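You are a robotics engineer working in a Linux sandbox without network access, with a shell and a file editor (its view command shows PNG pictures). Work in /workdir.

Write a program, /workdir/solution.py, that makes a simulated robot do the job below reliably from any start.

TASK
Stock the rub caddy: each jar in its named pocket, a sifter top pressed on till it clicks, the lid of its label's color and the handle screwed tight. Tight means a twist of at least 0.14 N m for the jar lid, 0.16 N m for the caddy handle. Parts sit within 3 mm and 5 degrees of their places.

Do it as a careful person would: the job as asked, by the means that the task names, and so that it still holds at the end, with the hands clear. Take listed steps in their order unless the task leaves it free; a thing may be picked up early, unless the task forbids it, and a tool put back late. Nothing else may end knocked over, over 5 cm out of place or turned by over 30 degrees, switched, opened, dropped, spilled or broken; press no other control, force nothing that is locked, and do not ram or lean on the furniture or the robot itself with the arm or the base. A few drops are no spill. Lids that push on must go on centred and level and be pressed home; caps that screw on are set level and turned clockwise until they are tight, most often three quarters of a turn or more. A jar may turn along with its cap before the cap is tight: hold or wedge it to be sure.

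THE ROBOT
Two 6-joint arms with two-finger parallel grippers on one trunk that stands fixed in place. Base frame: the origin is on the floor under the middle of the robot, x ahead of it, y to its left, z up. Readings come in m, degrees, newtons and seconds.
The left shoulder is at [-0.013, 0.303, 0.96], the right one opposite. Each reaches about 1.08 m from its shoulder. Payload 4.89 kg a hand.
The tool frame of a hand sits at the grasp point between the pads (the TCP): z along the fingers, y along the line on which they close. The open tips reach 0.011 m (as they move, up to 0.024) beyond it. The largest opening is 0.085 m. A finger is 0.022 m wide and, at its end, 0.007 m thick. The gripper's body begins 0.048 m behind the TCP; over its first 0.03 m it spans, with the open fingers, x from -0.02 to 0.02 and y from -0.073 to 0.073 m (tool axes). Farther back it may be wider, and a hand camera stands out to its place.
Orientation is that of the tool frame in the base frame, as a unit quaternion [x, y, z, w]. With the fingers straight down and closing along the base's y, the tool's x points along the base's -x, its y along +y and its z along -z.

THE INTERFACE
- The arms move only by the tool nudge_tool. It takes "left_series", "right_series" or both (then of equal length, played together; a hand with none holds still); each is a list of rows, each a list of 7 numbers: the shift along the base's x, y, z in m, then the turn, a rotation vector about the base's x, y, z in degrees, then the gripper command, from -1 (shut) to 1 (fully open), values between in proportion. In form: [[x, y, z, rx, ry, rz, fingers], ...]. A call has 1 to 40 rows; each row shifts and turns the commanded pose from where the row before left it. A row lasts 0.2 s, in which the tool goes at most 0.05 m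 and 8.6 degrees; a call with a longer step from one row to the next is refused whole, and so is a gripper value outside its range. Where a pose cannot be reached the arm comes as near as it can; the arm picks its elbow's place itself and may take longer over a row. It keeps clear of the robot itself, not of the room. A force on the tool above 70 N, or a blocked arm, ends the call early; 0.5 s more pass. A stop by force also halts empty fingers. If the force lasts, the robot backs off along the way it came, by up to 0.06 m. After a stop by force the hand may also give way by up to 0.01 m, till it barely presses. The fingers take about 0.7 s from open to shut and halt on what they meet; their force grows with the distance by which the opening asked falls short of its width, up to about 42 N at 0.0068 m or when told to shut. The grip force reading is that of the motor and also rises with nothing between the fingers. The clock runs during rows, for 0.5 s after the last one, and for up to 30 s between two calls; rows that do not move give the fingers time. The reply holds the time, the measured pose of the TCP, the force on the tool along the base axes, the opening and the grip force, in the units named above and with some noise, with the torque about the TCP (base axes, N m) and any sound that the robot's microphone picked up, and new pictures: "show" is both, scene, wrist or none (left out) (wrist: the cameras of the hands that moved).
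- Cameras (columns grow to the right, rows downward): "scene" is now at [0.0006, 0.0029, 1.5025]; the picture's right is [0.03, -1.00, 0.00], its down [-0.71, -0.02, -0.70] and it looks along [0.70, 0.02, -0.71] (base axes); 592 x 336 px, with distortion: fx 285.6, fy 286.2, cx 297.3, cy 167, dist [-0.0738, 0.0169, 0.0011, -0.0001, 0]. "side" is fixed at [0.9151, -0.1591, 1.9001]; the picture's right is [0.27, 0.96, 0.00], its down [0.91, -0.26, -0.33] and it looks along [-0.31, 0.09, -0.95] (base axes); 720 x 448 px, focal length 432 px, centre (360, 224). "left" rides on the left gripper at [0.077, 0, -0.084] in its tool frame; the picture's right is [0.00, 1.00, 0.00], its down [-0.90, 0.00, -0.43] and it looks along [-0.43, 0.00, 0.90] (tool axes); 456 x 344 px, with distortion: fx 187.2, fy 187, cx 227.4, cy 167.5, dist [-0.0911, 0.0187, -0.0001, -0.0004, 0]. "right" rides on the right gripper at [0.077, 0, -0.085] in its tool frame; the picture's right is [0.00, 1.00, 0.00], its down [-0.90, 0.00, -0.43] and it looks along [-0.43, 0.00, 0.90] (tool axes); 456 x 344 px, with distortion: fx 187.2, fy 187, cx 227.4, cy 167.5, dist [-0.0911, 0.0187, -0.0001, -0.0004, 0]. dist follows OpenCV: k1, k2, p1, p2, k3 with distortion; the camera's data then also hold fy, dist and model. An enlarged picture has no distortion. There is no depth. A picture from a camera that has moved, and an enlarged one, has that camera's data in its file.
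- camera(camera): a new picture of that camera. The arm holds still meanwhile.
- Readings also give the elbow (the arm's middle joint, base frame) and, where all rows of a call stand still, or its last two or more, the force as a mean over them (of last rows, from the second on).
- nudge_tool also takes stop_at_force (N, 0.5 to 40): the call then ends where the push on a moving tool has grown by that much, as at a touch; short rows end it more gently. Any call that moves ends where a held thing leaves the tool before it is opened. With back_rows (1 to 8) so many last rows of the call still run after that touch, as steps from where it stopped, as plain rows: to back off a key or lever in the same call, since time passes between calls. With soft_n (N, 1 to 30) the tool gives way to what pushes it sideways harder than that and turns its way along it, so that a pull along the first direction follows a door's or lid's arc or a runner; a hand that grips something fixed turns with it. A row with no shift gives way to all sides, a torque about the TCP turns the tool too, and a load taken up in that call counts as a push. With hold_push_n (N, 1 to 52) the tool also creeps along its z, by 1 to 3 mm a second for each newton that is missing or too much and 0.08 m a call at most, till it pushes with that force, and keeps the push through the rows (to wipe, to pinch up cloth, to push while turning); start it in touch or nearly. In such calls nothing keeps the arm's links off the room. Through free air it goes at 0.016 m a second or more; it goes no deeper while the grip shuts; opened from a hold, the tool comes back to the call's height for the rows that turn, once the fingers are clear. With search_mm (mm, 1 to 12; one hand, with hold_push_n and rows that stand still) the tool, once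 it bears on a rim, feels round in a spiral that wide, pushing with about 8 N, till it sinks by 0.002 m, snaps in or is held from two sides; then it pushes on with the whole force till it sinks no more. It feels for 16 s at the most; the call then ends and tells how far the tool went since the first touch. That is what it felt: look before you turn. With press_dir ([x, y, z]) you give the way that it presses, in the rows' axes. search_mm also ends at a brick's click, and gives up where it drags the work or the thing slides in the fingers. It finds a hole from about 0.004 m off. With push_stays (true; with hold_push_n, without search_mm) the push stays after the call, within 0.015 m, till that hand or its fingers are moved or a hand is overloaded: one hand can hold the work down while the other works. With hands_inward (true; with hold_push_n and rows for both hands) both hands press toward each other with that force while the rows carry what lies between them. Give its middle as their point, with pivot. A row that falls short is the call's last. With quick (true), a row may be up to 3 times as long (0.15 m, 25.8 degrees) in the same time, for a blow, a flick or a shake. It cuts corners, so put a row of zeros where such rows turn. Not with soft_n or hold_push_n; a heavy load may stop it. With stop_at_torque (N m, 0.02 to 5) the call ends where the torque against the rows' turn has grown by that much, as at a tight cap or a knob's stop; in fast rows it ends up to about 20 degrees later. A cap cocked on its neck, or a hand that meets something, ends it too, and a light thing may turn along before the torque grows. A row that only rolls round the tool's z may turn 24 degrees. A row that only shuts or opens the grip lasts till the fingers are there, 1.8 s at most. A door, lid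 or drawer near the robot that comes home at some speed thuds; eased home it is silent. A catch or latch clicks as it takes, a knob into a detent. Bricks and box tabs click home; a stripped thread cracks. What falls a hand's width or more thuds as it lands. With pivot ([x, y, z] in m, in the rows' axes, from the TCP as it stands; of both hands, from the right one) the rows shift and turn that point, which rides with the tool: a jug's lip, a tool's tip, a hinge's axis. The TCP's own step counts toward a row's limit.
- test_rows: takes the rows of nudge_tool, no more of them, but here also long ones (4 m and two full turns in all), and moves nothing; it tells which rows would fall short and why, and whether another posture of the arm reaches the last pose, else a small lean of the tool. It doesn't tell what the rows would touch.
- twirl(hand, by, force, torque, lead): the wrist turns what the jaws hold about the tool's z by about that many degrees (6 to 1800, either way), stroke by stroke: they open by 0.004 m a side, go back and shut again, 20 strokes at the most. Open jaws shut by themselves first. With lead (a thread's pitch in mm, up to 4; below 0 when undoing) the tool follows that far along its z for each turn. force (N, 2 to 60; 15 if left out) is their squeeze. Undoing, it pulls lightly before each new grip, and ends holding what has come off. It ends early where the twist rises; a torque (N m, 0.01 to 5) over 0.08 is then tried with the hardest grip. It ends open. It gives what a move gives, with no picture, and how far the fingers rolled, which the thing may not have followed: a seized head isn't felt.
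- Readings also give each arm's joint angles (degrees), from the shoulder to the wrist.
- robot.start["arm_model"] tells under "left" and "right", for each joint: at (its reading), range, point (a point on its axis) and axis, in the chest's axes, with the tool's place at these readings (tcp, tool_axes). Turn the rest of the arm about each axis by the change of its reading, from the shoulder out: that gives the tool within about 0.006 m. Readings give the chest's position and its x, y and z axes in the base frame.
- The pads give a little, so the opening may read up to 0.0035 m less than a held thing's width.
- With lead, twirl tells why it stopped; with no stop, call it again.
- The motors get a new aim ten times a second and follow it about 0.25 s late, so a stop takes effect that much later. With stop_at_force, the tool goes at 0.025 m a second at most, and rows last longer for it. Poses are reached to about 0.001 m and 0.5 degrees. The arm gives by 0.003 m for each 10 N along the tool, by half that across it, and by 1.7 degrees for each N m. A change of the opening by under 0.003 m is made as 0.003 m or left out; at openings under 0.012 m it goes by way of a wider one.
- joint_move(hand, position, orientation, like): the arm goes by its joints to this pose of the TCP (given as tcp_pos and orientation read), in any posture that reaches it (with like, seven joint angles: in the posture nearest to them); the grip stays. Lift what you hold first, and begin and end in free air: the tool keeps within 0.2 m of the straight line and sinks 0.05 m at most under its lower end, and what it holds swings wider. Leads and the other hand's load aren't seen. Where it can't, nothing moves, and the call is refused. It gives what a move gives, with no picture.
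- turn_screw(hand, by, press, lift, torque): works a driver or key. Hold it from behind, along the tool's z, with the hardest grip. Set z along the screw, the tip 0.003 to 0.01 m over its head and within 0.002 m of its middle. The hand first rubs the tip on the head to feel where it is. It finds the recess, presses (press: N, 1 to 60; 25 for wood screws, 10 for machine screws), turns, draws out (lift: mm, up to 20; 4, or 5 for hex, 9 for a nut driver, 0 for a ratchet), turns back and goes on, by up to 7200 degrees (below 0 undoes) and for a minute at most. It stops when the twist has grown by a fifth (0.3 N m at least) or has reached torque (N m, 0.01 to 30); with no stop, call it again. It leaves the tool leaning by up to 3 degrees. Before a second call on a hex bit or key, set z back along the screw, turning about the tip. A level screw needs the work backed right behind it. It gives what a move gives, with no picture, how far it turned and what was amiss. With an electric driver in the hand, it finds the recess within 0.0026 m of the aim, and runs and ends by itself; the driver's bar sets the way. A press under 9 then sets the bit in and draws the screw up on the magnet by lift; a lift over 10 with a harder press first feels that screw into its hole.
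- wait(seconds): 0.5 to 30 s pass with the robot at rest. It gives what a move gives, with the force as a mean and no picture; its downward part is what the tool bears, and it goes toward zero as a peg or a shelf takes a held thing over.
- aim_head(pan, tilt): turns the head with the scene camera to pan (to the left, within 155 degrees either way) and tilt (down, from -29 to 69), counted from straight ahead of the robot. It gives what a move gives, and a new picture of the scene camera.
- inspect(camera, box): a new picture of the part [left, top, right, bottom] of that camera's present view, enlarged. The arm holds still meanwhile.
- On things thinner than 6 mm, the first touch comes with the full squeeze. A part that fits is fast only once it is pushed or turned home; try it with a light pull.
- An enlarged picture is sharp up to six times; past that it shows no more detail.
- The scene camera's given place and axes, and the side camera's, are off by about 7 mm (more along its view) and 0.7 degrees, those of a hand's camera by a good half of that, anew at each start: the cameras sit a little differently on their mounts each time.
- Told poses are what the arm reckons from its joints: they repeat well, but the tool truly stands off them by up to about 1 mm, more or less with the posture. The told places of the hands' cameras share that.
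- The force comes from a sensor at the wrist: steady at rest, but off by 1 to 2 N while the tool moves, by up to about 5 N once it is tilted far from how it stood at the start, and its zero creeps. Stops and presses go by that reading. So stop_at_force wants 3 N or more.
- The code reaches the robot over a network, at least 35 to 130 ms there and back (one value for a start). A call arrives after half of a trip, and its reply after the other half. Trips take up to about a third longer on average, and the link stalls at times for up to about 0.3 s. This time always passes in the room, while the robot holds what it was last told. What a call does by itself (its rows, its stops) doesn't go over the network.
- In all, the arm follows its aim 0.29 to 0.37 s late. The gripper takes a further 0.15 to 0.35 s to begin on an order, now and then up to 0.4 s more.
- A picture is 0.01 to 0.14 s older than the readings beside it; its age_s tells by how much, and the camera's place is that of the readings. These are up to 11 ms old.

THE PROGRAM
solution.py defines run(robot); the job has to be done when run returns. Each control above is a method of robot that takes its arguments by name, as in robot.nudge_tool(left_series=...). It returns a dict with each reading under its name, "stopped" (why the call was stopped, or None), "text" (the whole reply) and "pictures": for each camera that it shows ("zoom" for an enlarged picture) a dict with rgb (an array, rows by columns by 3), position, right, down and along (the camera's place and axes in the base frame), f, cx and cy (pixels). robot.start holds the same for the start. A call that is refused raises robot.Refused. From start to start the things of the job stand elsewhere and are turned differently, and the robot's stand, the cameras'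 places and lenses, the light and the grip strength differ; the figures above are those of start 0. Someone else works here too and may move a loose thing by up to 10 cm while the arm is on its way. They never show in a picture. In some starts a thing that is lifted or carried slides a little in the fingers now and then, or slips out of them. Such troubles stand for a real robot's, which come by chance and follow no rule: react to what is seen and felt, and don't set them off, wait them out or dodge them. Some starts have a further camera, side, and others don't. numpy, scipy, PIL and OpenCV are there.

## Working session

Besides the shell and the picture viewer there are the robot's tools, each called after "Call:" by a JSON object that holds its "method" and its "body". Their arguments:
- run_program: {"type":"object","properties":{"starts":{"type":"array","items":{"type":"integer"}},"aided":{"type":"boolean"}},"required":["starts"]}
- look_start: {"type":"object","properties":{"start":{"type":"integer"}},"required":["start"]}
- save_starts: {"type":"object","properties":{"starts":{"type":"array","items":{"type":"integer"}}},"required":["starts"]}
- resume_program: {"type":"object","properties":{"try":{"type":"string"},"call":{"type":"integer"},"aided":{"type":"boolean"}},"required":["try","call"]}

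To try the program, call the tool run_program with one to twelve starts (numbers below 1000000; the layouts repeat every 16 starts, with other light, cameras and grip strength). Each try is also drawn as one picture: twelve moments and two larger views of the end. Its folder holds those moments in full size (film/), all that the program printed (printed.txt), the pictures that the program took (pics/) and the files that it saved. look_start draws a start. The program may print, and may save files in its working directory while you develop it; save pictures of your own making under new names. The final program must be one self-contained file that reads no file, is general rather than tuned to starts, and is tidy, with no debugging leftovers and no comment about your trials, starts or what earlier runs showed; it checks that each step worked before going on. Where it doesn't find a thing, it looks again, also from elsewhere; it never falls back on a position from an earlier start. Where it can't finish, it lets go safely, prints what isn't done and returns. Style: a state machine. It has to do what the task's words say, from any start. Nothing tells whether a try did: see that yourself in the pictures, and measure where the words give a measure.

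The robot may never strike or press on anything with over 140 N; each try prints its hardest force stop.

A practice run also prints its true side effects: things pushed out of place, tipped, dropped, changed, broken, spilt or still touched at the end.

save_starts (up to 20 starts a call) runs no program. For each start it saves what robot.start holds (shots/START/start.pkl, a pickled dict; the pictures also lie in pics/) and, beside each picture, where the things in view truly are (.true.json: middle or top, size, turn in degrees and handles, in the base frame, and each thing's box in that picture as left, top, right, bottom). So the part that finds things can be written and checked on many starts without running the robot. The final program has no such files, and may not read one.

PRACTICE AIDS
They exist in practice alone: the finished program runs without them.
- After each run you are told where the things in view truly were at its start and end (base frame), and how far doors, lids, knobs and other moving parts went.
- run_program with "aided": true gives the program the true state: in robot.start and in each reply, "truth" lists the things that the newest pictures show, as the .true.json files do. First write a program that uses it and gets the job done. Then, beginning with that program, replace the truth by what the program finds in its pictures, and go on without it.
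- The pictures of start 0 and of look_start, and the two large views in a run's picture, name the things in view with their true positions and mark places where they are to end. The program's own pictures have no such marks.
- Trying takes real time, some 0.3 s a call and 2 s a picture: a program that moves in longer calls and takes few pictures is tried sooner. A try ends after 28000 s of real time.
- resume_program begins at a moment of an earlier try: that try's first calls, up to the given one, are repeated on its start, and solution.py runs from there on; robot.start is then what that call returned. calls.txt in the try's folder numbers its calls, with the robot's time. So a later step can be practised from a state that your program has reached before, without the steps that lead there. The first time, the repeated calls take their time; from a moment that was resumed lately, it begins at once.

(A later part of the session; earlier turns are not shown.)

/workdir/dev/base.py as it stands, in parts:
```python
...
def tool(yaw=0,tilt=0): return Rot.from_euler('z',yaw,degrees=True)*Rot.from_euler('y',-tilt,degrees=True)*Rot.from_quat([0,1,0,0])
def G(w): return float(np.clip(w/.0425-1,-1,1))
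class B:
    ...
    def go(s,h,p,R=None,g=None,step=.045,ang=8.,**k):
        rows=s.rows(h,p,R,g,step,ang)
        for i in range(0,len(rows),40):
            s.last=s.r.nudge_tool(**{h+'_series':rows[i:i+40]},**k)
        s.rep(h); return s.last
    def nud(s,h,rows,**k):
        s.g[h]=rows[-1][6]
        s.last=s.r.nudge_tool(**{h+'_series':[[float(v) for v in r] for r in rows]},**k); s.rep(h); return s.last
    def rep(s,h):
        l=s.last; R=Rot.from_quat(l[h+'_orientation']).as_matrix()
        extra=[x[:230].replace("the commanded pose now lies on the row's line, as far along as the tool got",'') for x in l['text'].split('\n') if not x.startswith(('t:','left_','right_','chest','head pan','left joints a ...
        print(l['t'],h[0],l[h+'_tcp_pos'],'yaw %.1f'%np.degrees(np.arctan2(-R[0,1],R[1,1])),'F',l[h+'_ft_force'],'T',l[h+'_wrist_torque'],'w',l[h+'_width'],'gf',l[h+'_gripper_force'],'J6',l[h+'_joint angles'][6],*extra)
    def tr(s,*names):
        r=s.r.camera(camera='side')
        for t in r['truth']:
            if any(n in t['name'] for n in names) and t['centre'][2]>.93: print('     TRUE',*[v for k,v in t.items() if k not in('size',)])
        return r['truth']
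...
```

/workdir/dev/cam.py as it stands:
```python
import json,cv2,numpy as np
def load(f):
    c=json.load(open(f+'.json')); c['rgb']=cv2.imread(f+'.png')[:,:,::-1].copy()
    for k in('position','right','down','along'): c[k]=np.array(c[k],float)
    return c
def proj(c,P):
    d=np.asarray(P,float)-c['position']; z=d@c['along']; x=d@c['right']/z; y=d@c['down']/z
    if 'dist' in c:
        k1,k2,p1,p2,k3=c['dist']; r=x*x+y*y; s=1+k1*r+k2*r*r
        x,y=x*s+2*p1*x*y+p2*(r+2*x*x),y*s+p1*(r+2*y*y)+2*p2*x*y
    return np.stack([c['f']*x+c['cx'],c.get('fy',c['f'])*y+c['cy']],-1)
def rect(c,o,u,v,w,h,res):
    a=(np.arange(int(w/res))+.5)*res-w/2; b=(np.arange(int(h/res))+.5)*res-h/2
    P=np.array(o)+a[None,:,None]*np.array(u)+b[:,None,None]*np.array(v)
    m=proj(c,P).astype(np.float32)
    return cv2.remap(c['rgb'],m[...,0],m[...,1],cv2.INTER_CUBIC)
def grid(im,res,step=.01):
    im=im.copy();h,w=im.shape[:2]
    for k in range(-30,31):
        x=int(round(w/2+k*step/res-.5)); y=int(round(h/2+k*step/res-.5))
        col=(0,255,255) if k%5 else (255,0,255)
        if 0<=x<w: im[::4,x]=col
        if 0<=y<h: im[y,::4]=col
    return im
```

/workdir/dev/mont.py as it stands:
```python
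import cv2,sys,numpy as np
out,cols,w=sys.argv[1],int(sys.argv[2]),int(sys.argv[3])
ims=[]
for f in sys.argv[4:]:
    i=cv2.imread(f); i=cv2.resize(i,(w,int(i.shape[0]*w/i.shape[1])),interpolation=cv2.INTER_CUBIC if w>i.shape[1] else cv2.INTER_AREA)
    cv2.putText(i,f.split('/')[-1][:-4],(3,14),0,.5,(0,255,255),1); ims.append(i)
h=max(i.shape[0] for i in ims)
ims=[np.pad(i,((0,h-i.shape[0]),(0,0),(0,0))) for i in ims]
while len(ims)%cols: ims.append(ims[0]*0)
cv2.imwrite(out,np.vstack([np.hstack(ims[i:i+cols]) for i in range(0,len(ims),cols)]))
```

```bash
cd /workdir; d=$(ls -d runs/* | tail -1); cat $d/printed.txt | cut -c1-400; ls $d/pics | grep png | tr '\n' ' '
```

```text
2.5 r [0.3795, -0.2995, 1.2497] yaw -0.0 F [0.3, 0.1, -0.4] T [-0.03, 0.04, 0.01] w 0.0851 gf 0.0 J6 -2.7
5.7 l [0.5991, 0.5996, 1.2006] yaw 30.0 F [-1.2, -1.0, -1.2] T [0.09, -0.19, -0.04] w 0.0851 gf 0.1 J6 -0.2
9.0 l [0.6007, 0.5999, 1.1997] yaw 26.2 F [-1.3, -0.4, -1.0] T [0.06, -0.17, -0.1] w 0.0851 gf 0.0 J6 -89.7
10.9 l [0.6005, 0.5997, 1.2009] yaw -120.1 F [-1.7, -0.4, -0.9] T [0.06, -0.14, -0.14] w 0.0445 gf 0.0 J6 -90.2
12.2 l [0.6005, 0.5997, 1.2009] yaw -120.1 F [-1.6, -0.2, -1.1] T [0.07, -0.17, -0.15] w 0.0445 gf 0.1 J6 -90.1
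16.4 l [0.5997, 0.5995, 1.1992] yaw 30.1 F [-0.3, 0.0, 0.3] T [-0.02, -0.03, 0.0] w 0.0703 gf 0.1 J6 -1.9
18.7 l [0.8323, 0.4258, 1.0791] yaw 41.7 F [-0.1, 0.0, 0.0] T [0.01, 0.01, -0.01] w 0.0703 gf 0.0 J6 31.3
20.9 l [0.8331, 0.4266, 0.9857] yaw 42.1 F [-0.3, 0.0, 0.2] T [0.01, -0.03, 0.0] w 0.0703 gf 0.0 J6 31.6
23.1 l [0.8331, 0.4266, 0.9859] yaw 42.1 F [-0.6, 0.3, 0.2] T [-0.03, -0.06, 0.0] w 0.044 gf 43.3 J6 31.6
25.1 l [0.8313, 0.4255, 1.0996] yaw 42.1 F [-0.2, 0.5, -1.6] T [-0.07, -0.02, -0.01] w 0.044 gf 42.5 J6 31.7
     TRUE beef rub jar [0.831, 0.425, 1.072] -48.0 0 [1.024, 1.121]
28.8 l [0.5301, 0.7171, 1.1002] yaw 43.9 F [0.2, 0.1, -1.7] T [0.01, 0.03, 0.01] w 0.044 gf 42.8 J6 -2.3
30.1 l [0.5306, 0.7173, 1.0447] yaw 43.9 F [-0.1, 0.0, -1.3] T [0.0, 0.0, 0.01] w 0.044 gf 43.1 J6 -2.2
33.7 l [0.5309, 0.7176, 0.9982] yaw 43.9 F [-0.2, 0.3, 0.7] T [-0.09, -0.02, 0.0] w 0.044 gf 43.3 J6 -2.3 stopped in row 15 (left hand): the force on the tool changed by as much as was asked; 
     TRUE rub caddy [0.618, 0.615, 0.935] -46.0 0 [0.91, 0.96]
     TRUE beef rub jar [0.53, 0.717, 0.971] -46.0 0 [0.922, 1.019]
35.2 l [0.5309, 0.7176, 0.9982] yaw 43.9 F [0.1, 0.4, 0.4] T [-0.05, 0.02, 0.01] w 0.0605 gf 0.1 J6 -2.3
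36.6 l [0.5296, 0.7167, 1.0896] yaw 43.9 F [-0.2, 0.5, -0.2] T [-0.07, -0.02, -0.01] w 0.0605 gf 0.0 J6 -2.3
     TRUE rub caddy [0.618, 0.615, 0.935] -46.0 0 [0.91, 0.96]
     TRUE beef rub jar [0.53, 0.717, 0.97] -46.0 0 [0.922, 1.019]
38.5 l [0.4277, 0.5572, 1.0799] yaw 44.4 F [-0.1, 0.1, 0.4] T [-0.01, 0.01, 0.0] w 0.0524 gf 0.0 J6 4.1
40.8 l [0.4267, 0.5573, 0.9346] yaw 43.9 F [-0.1, 0.1, 0.6] T [0.0, 0.0, 0.01] w 0.0524 gf 0.1 J6 3.4
43.0 l [0.4267, 0.5574, 0.9347] yaw 43.9 F [-0.2, 0.0, 0.6] T [0.02, -0.01, 0.01] w 0.0356 gf 43.1 J6 3.4
45.5 l [0.4266, 0.5571, 1.1004] yaw 43.9 F [-0.1, 0.3, -0.2] T [-0.05, -0.02, -0.02] w 0.0356 gf 43.3 J6 3.4
     TRUE beef rub jar [0.53, 0.717, 0.97] -46.0 0 [0.922, 1.019]
47.4 l [0.5303, 0.718, 1.0998] yaw 43.9 F [-0.1, 0.0, 0.5] T [0.0, -0.02, 0.0] w 0.0356 gf 43.2 J6 -2.4
48.8 l [0.53, 0.7164, 1.0511] yaw 43.9 F [-0.3, -0.3, 0.2] T [0.05, -0.03, 0.0] w 0.0356 gf 43.2 J6 -2.3
50.2 l [0.5301, 0.7162, 1.0499] yaw 43.9 F [-0.3, 0.1, 0.5] T [0.0, -0.04, 0.0] w 0.0356 gf 43.8 J6 -2.3
51.5 l [0.5303, 0.7165, 1.0488] yaw 43.9 F [0.0, 0.5, 0.2] T [-0.05, 0.0, 0.01] w 0.0356 gf 43.3 J6 -2.3
52.9 l [0.5302, 0.7164, 1.0478] yaw 43.9 F [-0.1, 0.5, 0.5] T [-0.05, 0.0, 0.01] w 0.0356 gf 43.5 J6 -2.3
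54.2 l [0.53, 0.7164, 1.0469] yaw 43.9 F [0.0, 0.1, 0.8] T [0.0, 0.01, 0.02] w 0.0356 gf 43.6 J6 -2.3
55.6 l [0.5302, 0.7164, 1.0458] yaw 43.9 F [-0.4, 0.2, 0.5] T [-0.01, -0.06, 0.01] w 0.0356 gf 43.6 J6 -2.3
57.0 l [0.5302, 0.7164, 1.0448] yaw 43.9 F [-0.3, 0.2, 0.7] T [-0.01, -0.04, 0.01] w 0.0356 gf 43.2 J6 -2.3
58.3 l [0.5302, 0.7164, 1.0437] yaw 43.9 F [-0.1, 0.2, 0.3] T [-0.01, -0.01, 0.02] w 0.0356 gf 43.3 J6 -2.3
59.6 l [0.5302, 0.7164, 1.0436] yaw 43.9 F [-0.1, 0.3, 3.2] T [-0.03, 0.03, 0.02] w 0.0356 gf 43.0 J6 -2.2
61.0 l [0.5302, 0.7164, 1.0436] yaw 43.9 F [-0.2, 0.1, 5.6] T [-0.02, 0.05, 0.02] w 0.0356 gf 43.3 J6 -2.2
62.4 l [0.5302, 0.7164, 1.0435] yaw 43.9 F [-0.1, 0.2, 7.6] T [-0.02, 0.1, 0.02] w 0.0356 gf 43.3 J6 -2.2
63.8 l [0.5302, 0.7165, 1.0435] yaw 43.9 F [-0.3, -0.1, 9.6] T [0.04, 0.11, 0.02] w 0.0356 gf 43.4 J6 -2.2
65.1 l [0.5303, 0.7167, 1.0433] yaw 44.3 F [-0.3, 0.2, 11.8] T [0.06, 0.14, -0.03] w 0.0356 gf 42.8 J6 -1.9
66.5 l [0.5303, 0.7167, 1.0432] yaw 44.3 F [0.4, 0.9, 12.0] T [0.06, 0.1, -0.02] w 0.0356 gf 42.9 J6 -1.9
67.8 l [0.5303, 0.7168, 1.0428] yaw 44.3 F [-0.2, 0.2, 13.4] T [0.07, 0.15, -0.02] w 0.0356 gf 43.0 J6 -1.9
69.2 l [0.5301, 0.7167, 1.0424] yaw 44.3 F [1.1, 1.7, 14.4] T [0.14, 0.15, -0.02] w 0.0356 gf 42.9 J6 -1.9
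70.5 l [0.5304, 0.7169, 1.042] yaw 44.3 F [0.4, 0.4, 15.6] T [0.07, 0.15, -0.01] w 0.0356 gf 42.8 J6 -1.8
     TRUE rub caddy [0.618, 0.615, 0.935] -46.0 0 [0.91, 0.96]
     TRUE beef rub jar [0.53, 0.717, 0.97] -46.0 0 [0.922, 1.019]
     TRUE sifter top [0.53, 0.717, 1.023] -3.0 3 [1.017, 1.028]
72.5 l [0.5308, 0.7172, 1.0419] yaw 44.3 F [-0.3, 0.2, 0.3] T [-0.03, -0.05, 0.01] w 0.0524 gf 0.0 J6 -1.8
73.7 l [0.5286, 0.7167, 1.0927] yaw 43.8 F [-0.2, 0.3, 0.1] T [-0.02, -0.03, -0.02] w 0.0524 gf 0.0 J6 -2.6
     TRUE rub caddy [0.618, 0.615, 0.935] -46.0 0 [0.91, 0.96]
     TRUE beef rub jar [0.53, 0.717, 0.97] -46.0 0 [0.922, 1.019]
     TRUE sifter top [0.53, 0.717, 1.018] -1.0 0 [1.013, 1.022]
76.2 l [0.5063, 0.3696, 1.0802] yaw 43.9 F [-0.1, 0.6, 0.4] T [-0.09, -0.01, 0.0] w 0.0605 gf 0.1 J6 33.0
78.5 l [0.5047, 0.3707, 0.9348] yaw 43.9 F [-0.3, 0.1, 0.4] T [0.0, -0.04, 0.01] w 0.0605 gf 0.0 J6 32.7
80.5 l [0.5046, 0.3709, 0.9348] yaw 44.2 F [-0.1, 0.2, 0.6] T [-0.01, -0.01, 0.0] w 0.0445 gf 43.4 J6 33.0
83.3 l [0.5042, 0.3697, 1.1001] yaw 44.2 F [0.0, -0.1, -0.5] T [0.03, -0.02, -0.02] w 0.0445 gf 43.9 J6 33.2
86.6 l [0.5303, 0.717, 1.0999] yaw 143.7 F [-0.3, 0.0, -0.2] T [0.01, -0.05, -0.01] w 0.0445 gf 43.3 J6 97.5
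88.0 l [0.53, 0.7171, 1.0542] yaw 144.1 F [-0.6, 0.4, 0.4] T [-0.05, -0.09, 0.01] w 0.0445 gf 42.9 J6 98.0
94.3 l [0.5304, 0.7167, 1.0303] yaw 144.1 F [-0.3, 0.3, 1.2] T [-0.03, -0.02, 0.01] w 0.0445 gf 43.4 J6 98.0 stopped in row 28 (left hand): the force on the tool changed by as much as was asked; 
     TRUE rub caddy [0.618, 0.615, 0.935] -46.0 0 [0.91, 0.96]
     TRUE beef rub jar [0.53, 0.717, 0.97] -46.0 0 [0.922, 1.019]
     TRUE sifter top [0.53, 0.717, 1.018] -1.0 0 [1.013, 1.022]
     TRUE jar lid [0.531, 0.717, 1.015] 117.0 0 [1.005, 1.025]
96.4 l [0.5303, 0.7165, 1.0302] yaw 114.0 F [-0.9, 0.3, 5.1] T [-0.02, -0.01, 0.0] w 0.0445 gf 43.0 J6 67.8
98.5 l [0.5302, 0.7166, 1.0302] yaw 83.8 F [-1.6, 0.6, 4.5] T [-0.04, -0.06, 0.0] w 0.0445 gf 43.2 J6 37.6
100.4 l [0.5302, 0.7167, 1.0302] yaw 53.8 F [-0.8, -0.2, 4.9] T [-0.03, 0.02, 0.01] w 0.0445 gf 42.9 J6 7.6
102.4 l [0.5302, 0.7168, 1.0301] yaw 23.8 F [-1.2, -0.1, 6.8] T [-0.04, -0.02, 0.0] w 0.0445 gf 43.2 J6 -22.5
104.3 l [0.5301, 0.7168, 1.0302] yaw -6.2 F [-0.9, 0.0, 4.6] T [0.01, -0.04, 0.0] w 0.0445 gf 43.9 J6 -52.4
106.2 l [0.5302, 0.717, 1.0302] yaw -35.7 F [-1.0, -0.2, 4.4] T [-0.02, -0.03, 0.0] w 0.0445 gf 43.4 J6 -82.0
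108.2 l [0.5303, 0.7171, 1.0302] yaw -66.1 F [-1.1, -0.3, 4.8] T [0.0, -0.04, -0.01] w 0.0445 gf 43.4 J6 -112.3
110.1 l [0.53, 0.7168, 1.0301] yaw -96.2 F [-0.5, -0.3, 6.6] T [0.0, -0.01, -0.01] w 0.0445 gf 43.3 J6 -142.3
112.1 l [0.5302, 0.717, 1.0302] yaw -126.0 F [-0.4, 0.6, 4.7] T [-0.05, -0.01, 0.0] w 0.0445 gf 43.9 J6 -172.2
     TRUE rub caddy [0.618, 0.615, 0.935] -46.0 0 [0.91, 0.96]
     TRUE beef rub jar [0.53, 0.717, 0.97] -46.0 0 [0.922, 1.019]
     TRUE sifter top [0.53, 0.717, 1.018] 92.0 0 [1.013, 1.022]
     TRUE jar lid [0.531, 0.718, 1.015] -153.0 0 [1.005, 1.025]
177.3 l [0.5304, 0.7169, 1.0312] yaw 54.3 F [0.0, 0.2, 0.2] T [-0.02, 0.0, 0.0] w 0.0652 gf 0.0 J6 8.2 fingers rolled: 720.0 strokes: 6
right_tcp_pos: [0.3798, -0.2994, 1.2499]
right_orientation: [0.0, 1.0, 0.0, 0.0]
right_ft_force: [-0.4, 0.6, 0.1]
right_mean force: [-0.25, 0.56, 0.1]
right_wrist_torque: [-0.1, -0.05, 0.02]
right_width: 0.0851
right_gripper_force: 0.0
right_joint angles: [-2.5, -21.2, 0.0, 90.9, 69.8, 90.0, -2.5]
right_elbow: [-0.093, -0.4059, 1.3559]
chest position: [-0.0, 0.0001, 0.96]
chest axes: [[1.0, 0.0, 0.0], [0.0, 1.0, 0.0], [0.0, 0.0, 1.0]]
head pan, tilt: [41.9, 40.3]
fingers rolled: 720.0
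strokes: 6
     TRUE rub caddy [0.618, 0.615, 0.935] -46.0 0 [0.91, 0.96]
     TRUE beef rub jar [0.53, 0.717, 0.97] -46.0 0 [0.922, 1.019]
     TRUE sifter top [0.531, 0.717, 1.018] 101.0 0 [1.013, 1.022]
     TRUE jar lid [0.531, 0.717, 1.015] -153.0 0 [1.006, 1.025]
179.2 l [0.5295, 0.7173, 1.1195] yaw 54.3 F [0.0, 0.0, -0.3] T [0.02, 0.0, -0.02] w 0.0599 gf 0.0 J6 8.1
000_left.png 000_right.png 000_scene.png 000_side.png 004_zoom.png 006_zoom.png 010_zoom.png 013_left.png 014_left.png 015_left.png 017_left.png 018_side.png 019_left.png 021_left.png 022_left.png 023_side.png 026_left.png 027_side.png 028_left.png 029_left.png 031_left.png 032_left.png 033_side.png 034_left.png 036_left.png 057_side.png 058_left.png 059_left.png 060_side.png 061_left.png 063_left.png 064_left.png 065_left.png 067_left.png 068_left.png 069_left.png 071_side.png 084_side.png 087_side.png 088_left.png 
```

```bash
cd /workdir; d=runs/005_start8; python3 dev/mont.py view/m.png 3 500 $d/pics/{013,014,017,021,026,029,032,036,058,059,064,069}_left.png; python3 - <<'E'
import sys; sys.path.insert(0,'dev')
from cam import *
r='runs/005_start8/pics/'
a=np.radians(30);u=np.array([np.cos(a),np.sin(a),0]);v=np.array([np.sin(a),-np.cos(a),0])
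ims=[grid(rect(load(r+n+'_zoom'),np.array([.6,.6,1.2])-.1*u,u,v,.3,.26,.0006),.0006) for n in('004','006','010')]
cv2.imwrite('view/m2.png',np.hstack(ims)[:,:,::-1]); print(load(r+'004_zoom')['position'])
E
```

```text
[0.6791 0.5558 1.9718]
```

View /workdir/view/m.png

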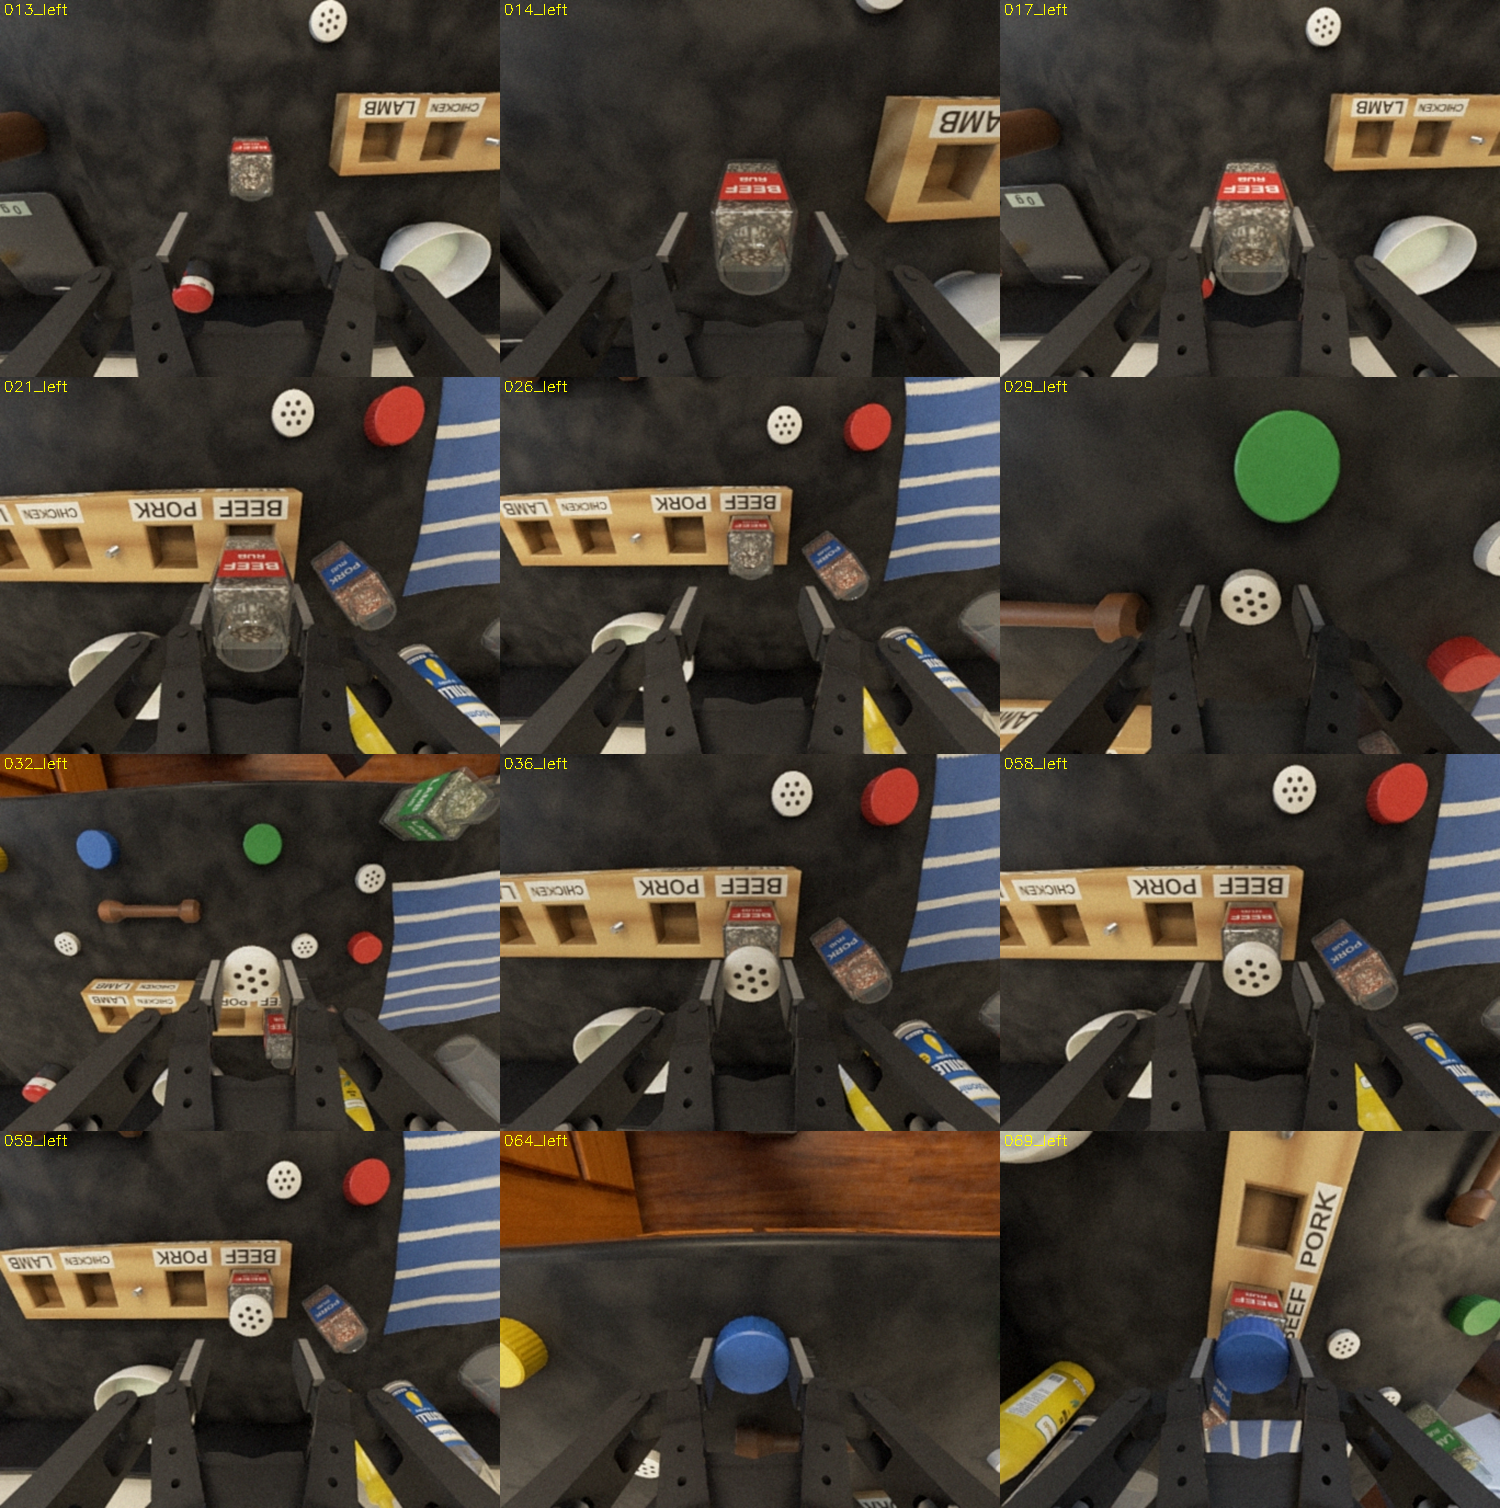

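View /workdir/view/m2.png

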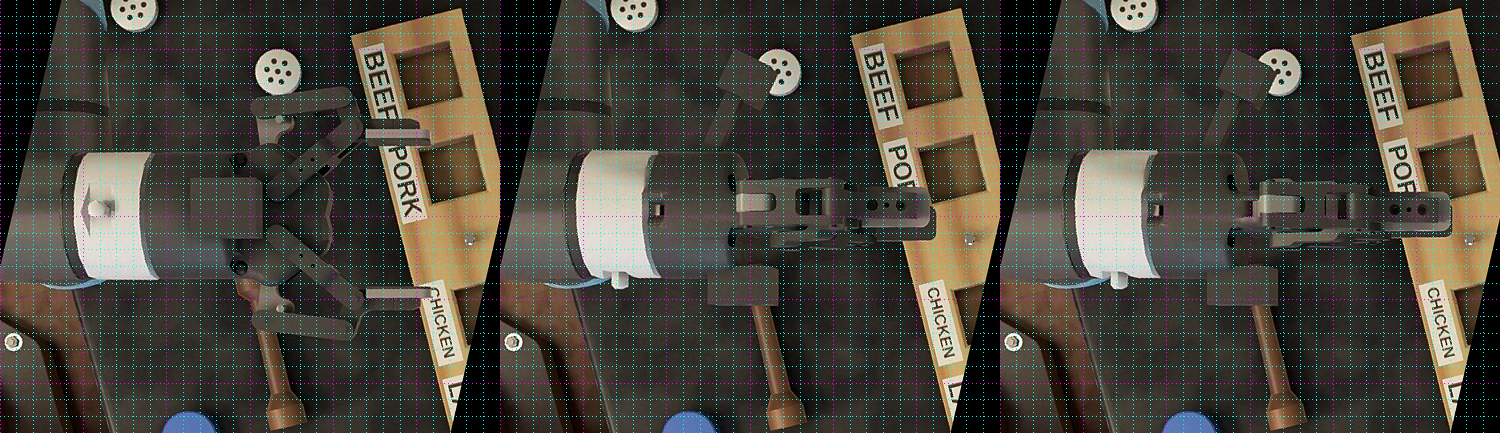

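```bash
cd /workdir; grep -n "7[23]\.[0-9] s" runs/005_start8/calls.txt; cat > dev/e1.py <<'E'
def zoom_at(robot,cam,c,P,half):
    d=np.array(P)-c['position']; z=d@c['along']; u=c['f']*(d@c['right'])/z+c['cx']; v=c['f']*(d@c['down'])/z+c['cy']; r=c['f']*half/z
    return robot.inspect(camera=cam,box=[int(u-r*1.3),int(v-r),int(u+r*1.3),int(v+r)])
def run(robot):
    b=B(robot,G(.052)); h='left'; y=44; P=np.array([.5304,.717,1.019])
    T=b.tr('beef')
    b.go(h,[.50,.69,1.06],tool(y,35),show='wrist'); c=b.last['pictures']['left']
    zoom_at(robot,h,c,P,.03); zoom_at(robot,h,c,[.483,.813,.97],.06)
    b.go(h,[*P[:2],1.10],tool(y))
    b.go(h,[*P[:2],1.055],tool(y),g=-1); b.nud(h,[[0,0,0,0,0,0,-1]])
    b.nud(h,[[0,0,-.001,0,0,0,-1]]*20,stop_at_force=4)
    for i in range(12):
        r=b.nud(h,[[0,0,-.001,0,0,0,-1]]+[[0,0,0,0,0,0,-1]]*2)
        if r['left_ft_force'][2]>35 or 'click' in r['text']: break
    print(r.keys())
    b.go(h,[*P[:2],1.10],tool(y),g=G(.06)); b.tr('beef','sifter')
    b.go(h,[.50,.69,1.06],tool(y,35),show='wrist'); c=b.last['pictures']['left']
    zoom_at(robot,h,c,P,.03)
    b.go(h,[.50,.69,1.10],tool(y))
    p=np.array([.355,.729])
    b.go(h,[*p[:2],1.08],tool(y),g=G(.06))
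    b.go(h,[*p[:2],.9385],tool(y),step=.02)
    b.nud(h,[[0,0,0,0,0,0,-1]])
    b.go(h,[*p[:2],1.10],tool(y),step=.02)
    b.go(h,[*P[:2],1.10],tool(y+120))
    b.go(h,[*P[:2],1.054],tool(y+120),step=.02)
    b.nud(h,[[0,0,-.001,0,0,0,-1]]*30,stop_at_force=5); b.tr('beef','sifter','lid','rub caddy')
    for i in range(9):
        r=b.nud(h,[[0,0,0,0,0,-10,-1]]*3+[[0,0,0,0,0,0,-1]]*3,hold_push_n=5,stop_at_torque=.25)
        if r['stopped']: break
    b.tr('beef','sifter','lid','rub caddy')
    b.last=robot.twirl(hand=h,by=540,force=30,torque=.22,lead=3); b.rep(h)
    b.tr('beef','sifter','lid','rub caddy')
    b.go(h,[*P[:2],1.12],None,g=G(.06))
    b.go(h,[.40,.63,1.1],tool(y))
    b.go(h,[.38,.63,.98],tool(y,35),show='wrist'); c=b.last['pictures']['left']
    zoom_at(robot,h,c,[.418,.663,.915],.03)
E
cat dev/base.py dev/e1.py > solution.py
```

```text
46:46 72.5 s nudge_tool
47:47 73.7 s nudge_tool
48:48 73.8 s camera
```

Call:
{"method": "resume_program", "body": {"try": "runs/005_start8", "call": 47, "aided": true}}

```text
start 8: the program ran to its end; ended at 182 s after 49 calls; force stops 0; side effects: none; picture: runs/006_start8/film.png
truly, at the start (base frame, m): rub caddy middle [0.618, 0.615, 0.935], turned -46.0 degrees; beef rub jar middle [0.832, 0.426, 0.958], turned -48.0 degrees; pork rub jar middle [0.483, 0.813, 0.958], turned -6.0 degrees; chicken rub jar middle [0.714, 0.228, 0.958], turned -19.0 degrees; lamb rub jar middle [0.216, 0.615, 0.958], turned 16.0 degrees; sifter top middle [0.29, 0.65, 0.914], turned -17.0 degrees; jar lid middle [0.355, 0.729, 0.92], turned -48.0 degrees; sifter top middle [0.427, 0.557, 0.914], turned -6.0 degrees; jar lid middle [0.505, 0.37, 0.92], turned 17.0 degrees; sifter top middle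 [0.672, 0.392, 0.914], turned 156.0 degrees; jar lid middle [0.621, 0.251, 0.92], turned 23.0 degrees; sifter top middle [0.418, 0.663, 0.914], turned 79.0 degrees; jar lid middle [0.363, 0.517, 0.92], turned -9.0 degrees; caddy handle middle [0.524, 0.466, 0.925], turned -47.0 degrees; dish cloth middle [0.233, 0.899, 0.911], its own corners [[0.27, 0.68, 0.911], [0.445, 0.927, 0.911], [0.201, 1.108, 0.911], [0.026, 0.861, 0.911]], 100% lying open; lid middle [0.495, 1.061, 1.137], turned -35.0 degrees
truly, at the end (base frame, m): rub caddy middle [0.616, 0.613, 0.935], turned -48.0 degrees; beef rub jar middle [0.531, 0.717, 0.97], turned -47.0 degrees; pork rub jar middle [0.483, 0.813, 0.958], turned -6.0 degrees; chicken rub jar middle [0.714, 0.228, 0.958], turned -19.0 degrees; lamb rub jar middle [0.216, 0.615, 0.958], turned 16.0 degrees; sifter top middle [0.29, 0.65, 0.914], turned -17.0 degrees; jar lid middle [0.531, 0.717, 1.015], turned -58.0 degrees; jar lid middle [0.505, 0.37, 0.92], turned 17.0 degrees; sifter top middle [0.672, 0.392, 0.914], turned 156.0 degrees; jar lid middle [0.621, 0.251, 0.92], turned 23.0 degrees; sifter top middle [0.418, 0.663, 0.914], turned 79.0 degrees; jar lid middle [0.363, 0.517, 0.92], turned -9.0 degrees; caddy handle middle [0.524, 0.466, 0.925], turned -47.0 degrees; cutlery drawer middle [0.464, 0.676, 0.758], slid to 0.0 (shut 0.0, open 0.425); dish cloth middle [0.233, 0.899, 0.911], its own corners [[0.27, 0.68, 0.911], [0.445, 0.927, 0.911], [0.201, 1.108, 0.911], [0.026, 0.861, 0.911]], 100% lying open; bowl of soapy water middle [0.771, 0.728, 0.944], turned 45.0 degrees
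truly, parts that move: dial turns from 0 (shut) to 355 (open) degrees: 0 at the start, 0 to 0 on the way, 0 at the end; cutlery drawer slides from 0 (shut) to 425 (open) mm: 0 at the start, 0 to 0 on the way, 0 at the end
 w 0.0445 gf 43.0 J6 118.1
121.9 l [0.5306, 0.7168, 1.0489] yaw 164.3 F [-0.1, 0.2, 1.0] T [-0.02, 0.01, 0.01] w 0.0445 gf 43.6 J6 118.1 stopped in row 9 (left hand): the force on the tool changed by as much as was asked; 
     TRUE rub caddy [0.618, 0.615, 0.935] -46.0 0 [0.91, 0.96]
     TRUE beef rub jar [0.53, 0.717, 0.97] -46.0 0 [0.922, 1.019]
     TRUE jar lid [0.531, 0.717, 1.03] 73.0 0 [1.021, 1.04]
     TRUE sifter top [0.53, 0.717, 1.017] -2.0 0 [1.012, 1.021]
124.0 l [0.5302, 0.717, 1.041] yaw 134.4 F [-0.6, 0.7, 0.2] T [-0.05, -0.02, 0.0] w 0.0445 gf 43.6 J6 88.2
125.9 l [0.5299, 0.7171, 1.0375] yaw 104.0 F [-0.6, 0.7, 4.6] T [-0.08, 0.01, 0.02] w 0.0445 gf 43.2 J6 57.9
127.9 l [0.5302, 0.7172, 1.0372] yaw 73.9 F [-0.7, 0.1, 4.3] T [0.02, 0.05, 0.02] w 0.0445 gf 43.4 J6 27.8
129.8 l [0.5302, 0.7173, 1.0369] yaw 43.9 F [-0.5, 0.0, 5.2] T [-0.05, 0.01, 0.03] w 0.0445 gf 43.7 J6 -2.2
131.8 l [0.5302, 0.7172, 1.0366] yaw 14.1 F [-0.8, -0.4, 4.8] T [-0.04, 0.05, 0.03] w 0.0445 gf 43.7 J6 -32.0
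133.8 l [0.5303, 0.7169, 1.0364] yaw -16.0 F [-1.4, -0.1, 4.8] T [-0.06, -0.03, 0.04] w 0.0445 gf 43.4 J6 -62.1
135.7 l [0.5302, 0.7168, 1.0361] yaw -46.2 F [-1.5, -0.3, 4.7] T [-0.03, 0.01, 0.03] w 0.0445 gf 43.2 J6 -92.3
137.7 l [0.5302, 0.717, 1.0356] yaw -76.0 F [-1.4, 0.0, 4.5] T [-0.03, 0.02, 0.04] w 0.0445 gf 43.3 J6 -122.3
139.6 l [0.5301, 0.717, 1.0353] yaw -106.1 F [-1.0, -0.2, 4.7] T [-0.05, 0.06, 0.03] w 0.0445 gf 43.3 J6 -152.5
     TRUE rub caddy [0.618, 0.615, 0.935] -46.0 0 [0.91, 0.96]
     TRUE beef rub jar [0.53, 0.717, 0.97] -47.0 0 [0.922, 1.019]
     TRUE jar lid [0.53, 0.717, 1.017] 162.0 0 [1.007, 1.027]
     TRUE sifter top [0.53, 0.717, 1.017] -3.0 0 [1.012, 1.021]
177.3 l [0.5303, 0.7173, 1.0338] yaw 18.3 F [0.1, 0.0, 0.1] T [0.01, 0.01, -0.01] w 0.0652 gf 0.1 J6 -28.0 fingers rolled: 209.0 strokes: 4 stopped: the twist at the wrist rose to the torque asked for
     TRUE rub caddy [0.616, 0.613, 0.935] -48.0 0 [0.91, 0.96]
     TRUE beef rub jar [0.531, 0.717, 0.97] -47.0 0 [0.922, 1.019]
     TRUE jar lid [0.531, 0.717, 1.015] -58.0 0 [1.005, 1.025]
     TRUE sifter top [0.531, 0.717, 1.017] -3.0 0 [1.012, 1.021]
178.6 l [0.5302, 0.7169, 1.1198] yaw 18.3 F [-0.2, 0.4, -0.5] T [-0.05, -0.01, -0.02] w 0.0605 gf 0.0 J6 -28.0
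180.1 l [0.4002, 0.6298, 1.0997] yaw 43.9 F [0.1, 0.1, 0.2] T [-0.01, 0.02, 0.0] w 0.0605 gf 0.1 J6 -7.4
181.9 l [0.3798, 0.6303, 0.9807] yaw 44.2 F [-0.8, 0.0, 0.2] T [0.0, -0.09, -0.07] w 0.0605 gf 0.1 J6 -13.0
```

```bash
cd /workdir; d=$(ls -d runs/* | tail -1); cat $d/printed.txt | cut -c1-400 | head -32; python3 dev/mont.py view/m.png 2 600 $d/pics/*zoom.png
```

```text
     TRUE beef rub jar [0.53, 0.717, 0.97] -46.0 0 [0.922, 1.019]
75.7 l [0.5005, 0.69, 1.0603] yaw 44.0 F [-1.1, 0.7, 0.2] T [-0.06, -0.11, -0.13] w 0.0524 gf 0.0 J6 -2.8
77.7 l [0.5302, 0.7161, 1.0995] yaw 43.9 F [-0.2, -0.3, 0.2] T [0.04, -0.03, -0.01] w 0.0524 gf 0.1 J6 -2.1
79.3 l [0.5302, 0.7177, 1.055] yaw 43.9 F [-0.4, -0.1, 0.7] T [0.02, -0.04, 0.0] w 0.0 gf 35.2 J6 -2.5
80.2 l [0.5302, 0.7178, 1.055] yaw 43.9 F [-0.1, -0.1, 0.7] T [0.03, -0.02, -0.01] w 0.0 gf 35.4 J6 -2.5
83.6 l [0.5309, 0.7182, 1.0459] yaw 43.9 F [0.0, 0.4, 1.2] T [-0.04, 0.0, 0.01] w 0.0 gf 33.5 J6 -2.4 stopped in row 13 (left hand): the force on the tool changed by as much as was asked; 
84.9 l [0.5309, 0.7182, 1.0458] yaw 43.9 F [-0.2, 0.6, 2.8] T [-0.04, -0.03, 0.01] w 0.0 gf 34.1 J6 -2.4
86.3 l [0.5309, 0.7182, 1.0458] yaw 43.9 F [-0.5, 0.3, 5.1] T [-0.08, -0.02, 0.01] w 0.0 gf 34.2 J6 -2.4
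87.6 l [0.5309, 0.7182, 1.0457] yaw 43.9 F [-0.7, 0.2, 7.2] T [-0.08, -0.01, 0.01] w 0.0 gf 33.9 J6 -2.4
89.0 l [0.531, 0.7182, 1.0456] yaw 43.9 F [-0.3, 0.1, 9.1] T [-0.06, 0.0, 0.0] w 0.0 gf 34.0 J6 -2.4
90.5 l [0.5311, 0.7183, 1.0455] yaw 43.9 F [-0.3, -0.4, 11.4] T [-0.11, 0.02, 0.01] w 0.0 gf 34.1 J6 -2.4
91.9 l [0.5308, 0.718, 1.0454] yaw 43.9 F [0.9, 1.6, 12.9] T [-0.01, -0.1, 0.0] w 0.0 gf 34.2 J6 -2.4
93.4 l [0.5311, 0.7181, 1.0454] yaw 43.9 F [-0.4, -0.4, 15.0] T [-0.12, -0.07, 0.0] w 0.0 gf 33.3 J6 -2.4
94.8 l [0.5313, 0.7182, 1.0453] yaw 43.9 F [-1.1, -0.6, 17.2] T [-0.08, -0.01, 0.0] w 0.0 gf 33.4 J6 -2.4
96.2 l [0.5309, 0.7179, 1.0444] yaw 43.9 F [-1.4, -0.2, 18.0] T [-0.08, 0.04, 0.0] w 0.0 gf 33.5 J6 -2.4 heard: snap
97.5 l [0.531, 0.7179, 1.0444] yaw 43.9 F [-1.6, -0.7, 19.8] T [-0.07, 0.04, 0.0] w 0.0 gf 33.6 J6 -2.4
98.9 l [0.5311, 0.718, 1.0444] yaw 43.9 F [-1.5, -0.5, 20.8] T [-0.05, 0.07, 0.0] w 0.0 gf 33.6 J6 -2.4
100.2 l [0.5311, 0.718, 1.0443] yaw 43.9 F [-1.3, -0.7, 22.3] T [-0.06, 0.01, -0.01] w 0.0 gf 33.9 J6 -2.5
dict_keys(['stopped', 'text', 't', 'left_tcp_pos', 'left_orientation', 'left_ft_force', 'left_mean force', 'left_wrist_torque', 'left_width', 'left_gripper_force', 'left_joint angles', 'left_elbow', 'right_tcp_pos', 'right_orientation', 'right_ft_force', 'right_mean force', 'right_wrist_torque', 'right_width', 'right_gripper_force', 'right_joint angles', 'right_elbow', "left joints allow a turn ab
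101.4 l [0.5298, 0.7169, 1.0895] yaw 43.9 F [-0.2, 0.1, 0.0] T [-0.01, -0.03, -0.01] w 0.0605 gf 0.1 J6 -2.4
     TRUE beef rub jar [0.53, 0.717, 0.97] -46.0 0 [0.922, 1.019]
     TRUE sifter top [0.53, 0.717, 1.017] -2.0 0 [1.012, 1.021]
103.3 l [0.4999, 0.6898, 1.0602] yaw 44.1 F [-1.4, 0.4, 0.5] T [-0.05, -0.13, -0.12] w 0.0605 gf 0.0 J6 -2.8
105.4 l [0.4997, 0.6894, 1.1002] yaw 44.2 F [-0.1, 0.2, 0.2] T [-0.02, -0.01, -0.01] w 0.0605 gf 0.1 J6 -2.4
107.0 l [0.3547, 0.7293, 1.0802] yaw 44.0 F [-0.3, 0.4, 0.4] T [-0.03, -0.03, 0.0] w 0.0605 gf 0.0 J6 -20.8
109.3 l [0.3552, 0.7295, 0.9381] yaw 44.0 F [-0.1, 0.4, 0.7] T [-0.05, -0.02, 0.01] w 0.0605 gf 0.1 J6 -20.3
111.5 l [0.3552, 0.7295, 0.9384] yaw 43.9 F [-0.4, 0.0, 0.7] T [0.01, -0.04, 0.01] w 0.0445 gf 43.3 J6 -20.5
114.0 l [0.3551, 0.7287, 1.1002] yaw 43.9 F [-0.3, 0.2, 0.0] T [-0.02, -0.05, -0.02] w 0.0445 gf 42.9 J6 -20.7
118.0 l [0.5314, 0.7172, 1.1007] yaw 163.8 F [-0.3, 0.0, 0.1] T [-0.01, -0.05, -0.01] w 0.0445 gf 43.0 J6 117.7
119.4 l [0.5306, 0.7167, 1.0531] yaw 164.3 F [0.0, 0.2, 0.3] T [0.0, 0.01, 0.01] w 0.0445 gf 43.0 J6 118.1
121.9 l [0.5306, 0.7168, 1.0489] yaw 164.3 F [-0.1, 0.2, 1.0] T [-0.02, 0.01, 0.01] w 0.0445 gf 43.6 J6 118.1 stopped in row 9 (left hand): the force on the tool changed by as much as was asked; 
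     TRUE rub caddy [0.618, 0.615, 0.935] -46.0 0 [0.91, 0.96]
```

View /workdir/view/m.png

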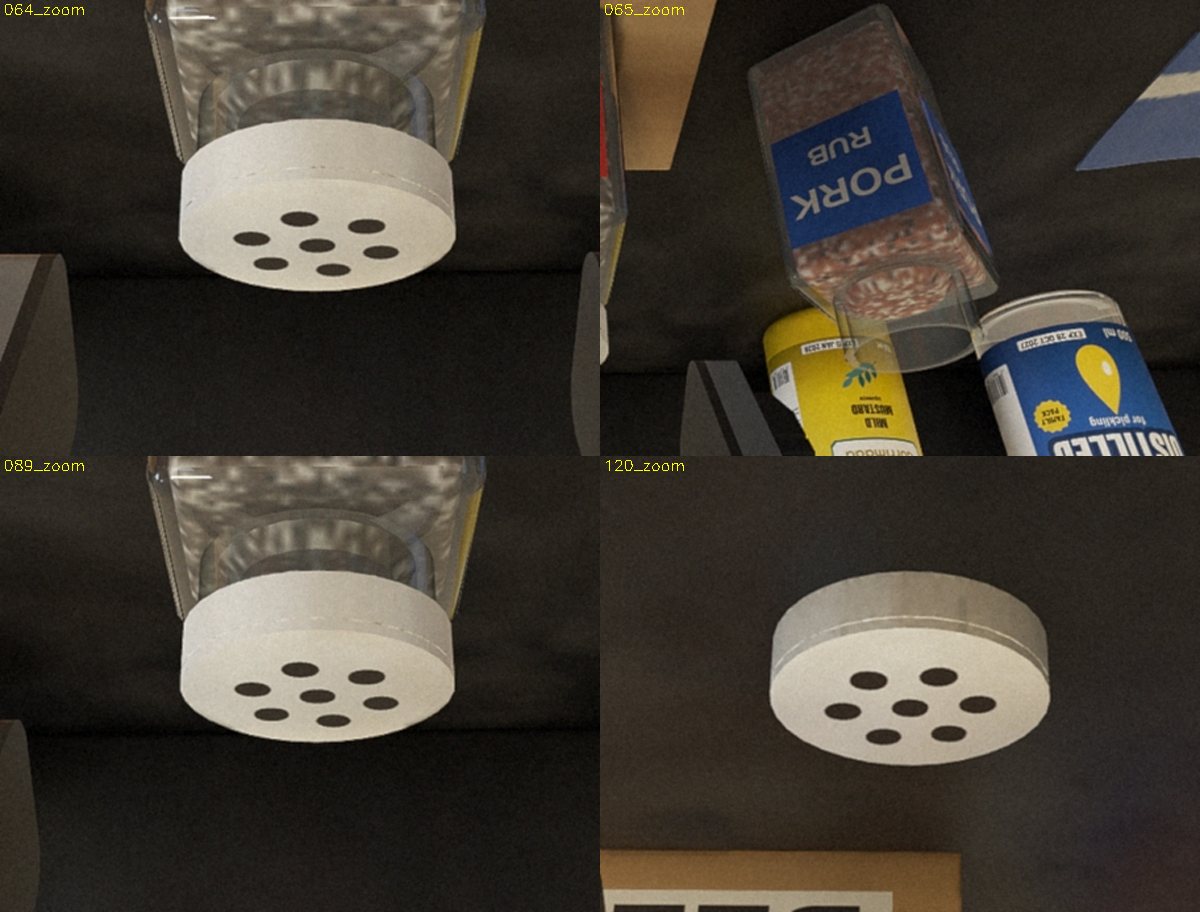

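```bash
cd /workdir; cat > dev/k.py <<'E'
import numpy as np, math, pickle
def axes(yaw,tilt):
    cy,sy,ct,st=math.cos(math.radians(yaw)),math.sin(math.radians(yaw)),math.cos(math.radians(tilt)),math.sin(math.radians(tilt))
    return np.array([[-cy*ct,-sy,cy*st],[-sy*ct,cy,sy*st],[-st,0,-ct]])
def ik(side,p,R):
    s=1 if side=='right' else -1
    W=np.array(p)-.2418*R[:,2]-[.06,-.42*s,.96]
    r=math.hypot(W[0],W[1]); h=math.atan2(W[1],W[0])-s*math.asin(.127/r)
    e=np.array([math.cos(h),math.sin(h),0]); n=np.array([-e[1],e[0],0])
    a=np.cross(R[:,2],n); a/=np.linalg.norm(a)
    V=W-.1*a; rho=V@e; d=math.hypot(rho,V[2])
    c=(d*d-.425**2-.392**2)/(2*.425*.392)
    if c>1: return None
    q3=math.acos(c); q1=math.atan2(rho,V[2])-math.atan2(.392*math.sin(q3),.425+.392*c)
    q4=q1+q3+math.atan2(a[2],a@e)
    q5=math.acos(R[:,2]@n*s)
    q6=s*math.atan2(-R[:,1]@a*-1,-R[:,0]@a)
    return np.degrees([s*h,q1,q3,q4,q5,q6]),.817-d
if __name__=='__main__':
    print(ik('right',[.8991,-.1996,.9636],axes(0,20)),'[6.4, 45.5, 0.0, 59.3, 124.6, 92.2, 6.1]')
    print(ik('left',[.3836,.0597,1.26],axes(0,0)),'[32.0, -1.2, 0.0, 73.8, 72.6, 89.9, 31.9]')
    print(ik('left',[.5991,.5996,1.2],axes(30,90)))
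    for z in (1.035,1.0):
      for r in (.84,.88,.92,.96,1.0,1.02,1.04):
        o=[]
        for t in (0,10,20,30,40,50,60,70,80):
            ok=[y for y in range(-170,171,2) if (k:=ik('right',[.06+r,-.42,z],axes(y,t))) and k[1]>.008 and 25<k[0][4]<155]
            o.append('%9s'%(f'{min(ok)}..{max(ok)}' if ok else '-'))
        print(z,r,*o)
E
python3 dev/k.py
```

```text
(array([  6.96870326,  45.74543418,  58.99582708, 124.605108  ,
        92.3782477 ,   6.55220904]), 0.10571912207076395) [6.4, 45.5, 0.0, 59.3, 124.6, 92.2, 6.1]
(array([32.86859027, -0.92222366, 73.57872585, 72.65650219, 90.        ,
       32.86859027]), 0.16241322055846785) [32.0, -1.2, 0.0, 73.8, 72.6, 89.9, 31.9]
(array([-3.23819896e+01,  5.24445220e+00,  1.31017002e+02,  2.26261454e+02,
        8.76180104e+01, -1.45938883e-16]), 0.4769771759854058)
1.035 0.84 -170..170 -106..104   -98..96   -96..94   -96..92   -94..90   -94..88   -68..86   -60..42
1.035 0.88         -   -58..56   -74..72   -80..78   -82..80   -84..82   -86..80   -68..50   -60..42
1.035 0.92         -         -   -46..46   -62..62   -70..68   -74..72   -76..74   -68..52   -60..44
1.035 0.96         -         -         -   -40..40   -54..54   -60..60   -64..66   -64..52   -56..44
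1.035 1.0         -         -         -         -   -32..34   -44..46   -48..54   -48..54   -42..46
1.035 1.02         -         -         -         -   -14..18   -34..36   -40..44   -40..46   -36..38
1.035 1.04         -         -         -         -         -   -20..24   -30..34   -30..36   -28..30
1.0 0.84 -170..170 -126..122 -108..104  -102..98   -98..96   -98..92   -96..90   -68..88   -60..42
1.0 0.88         -   -76..74   -82..80   -86..82   -86..84   -88..84   -88..82   -68..50   -60..42
1.0 0.92         -         -   -56..54   -68..66   -72..72   -76..74   -78..76   -68..52   -60..44
1.0 0.96         -         -     -6..6   -46..46   -58..58   -62..64   -66..66   -64..52   -56..44
1.0 1.0         -         -         -     -6..6   -38..40   -46..50   -50..56   -48..54   -42..46
1.0 1.02         -         -         -         -   -22..26   -36..40   -42..46   -40..48   -36..38
1.0 1.04         -         -         -         -         -   -24..28   -32..36   -32..36   -28..30
```

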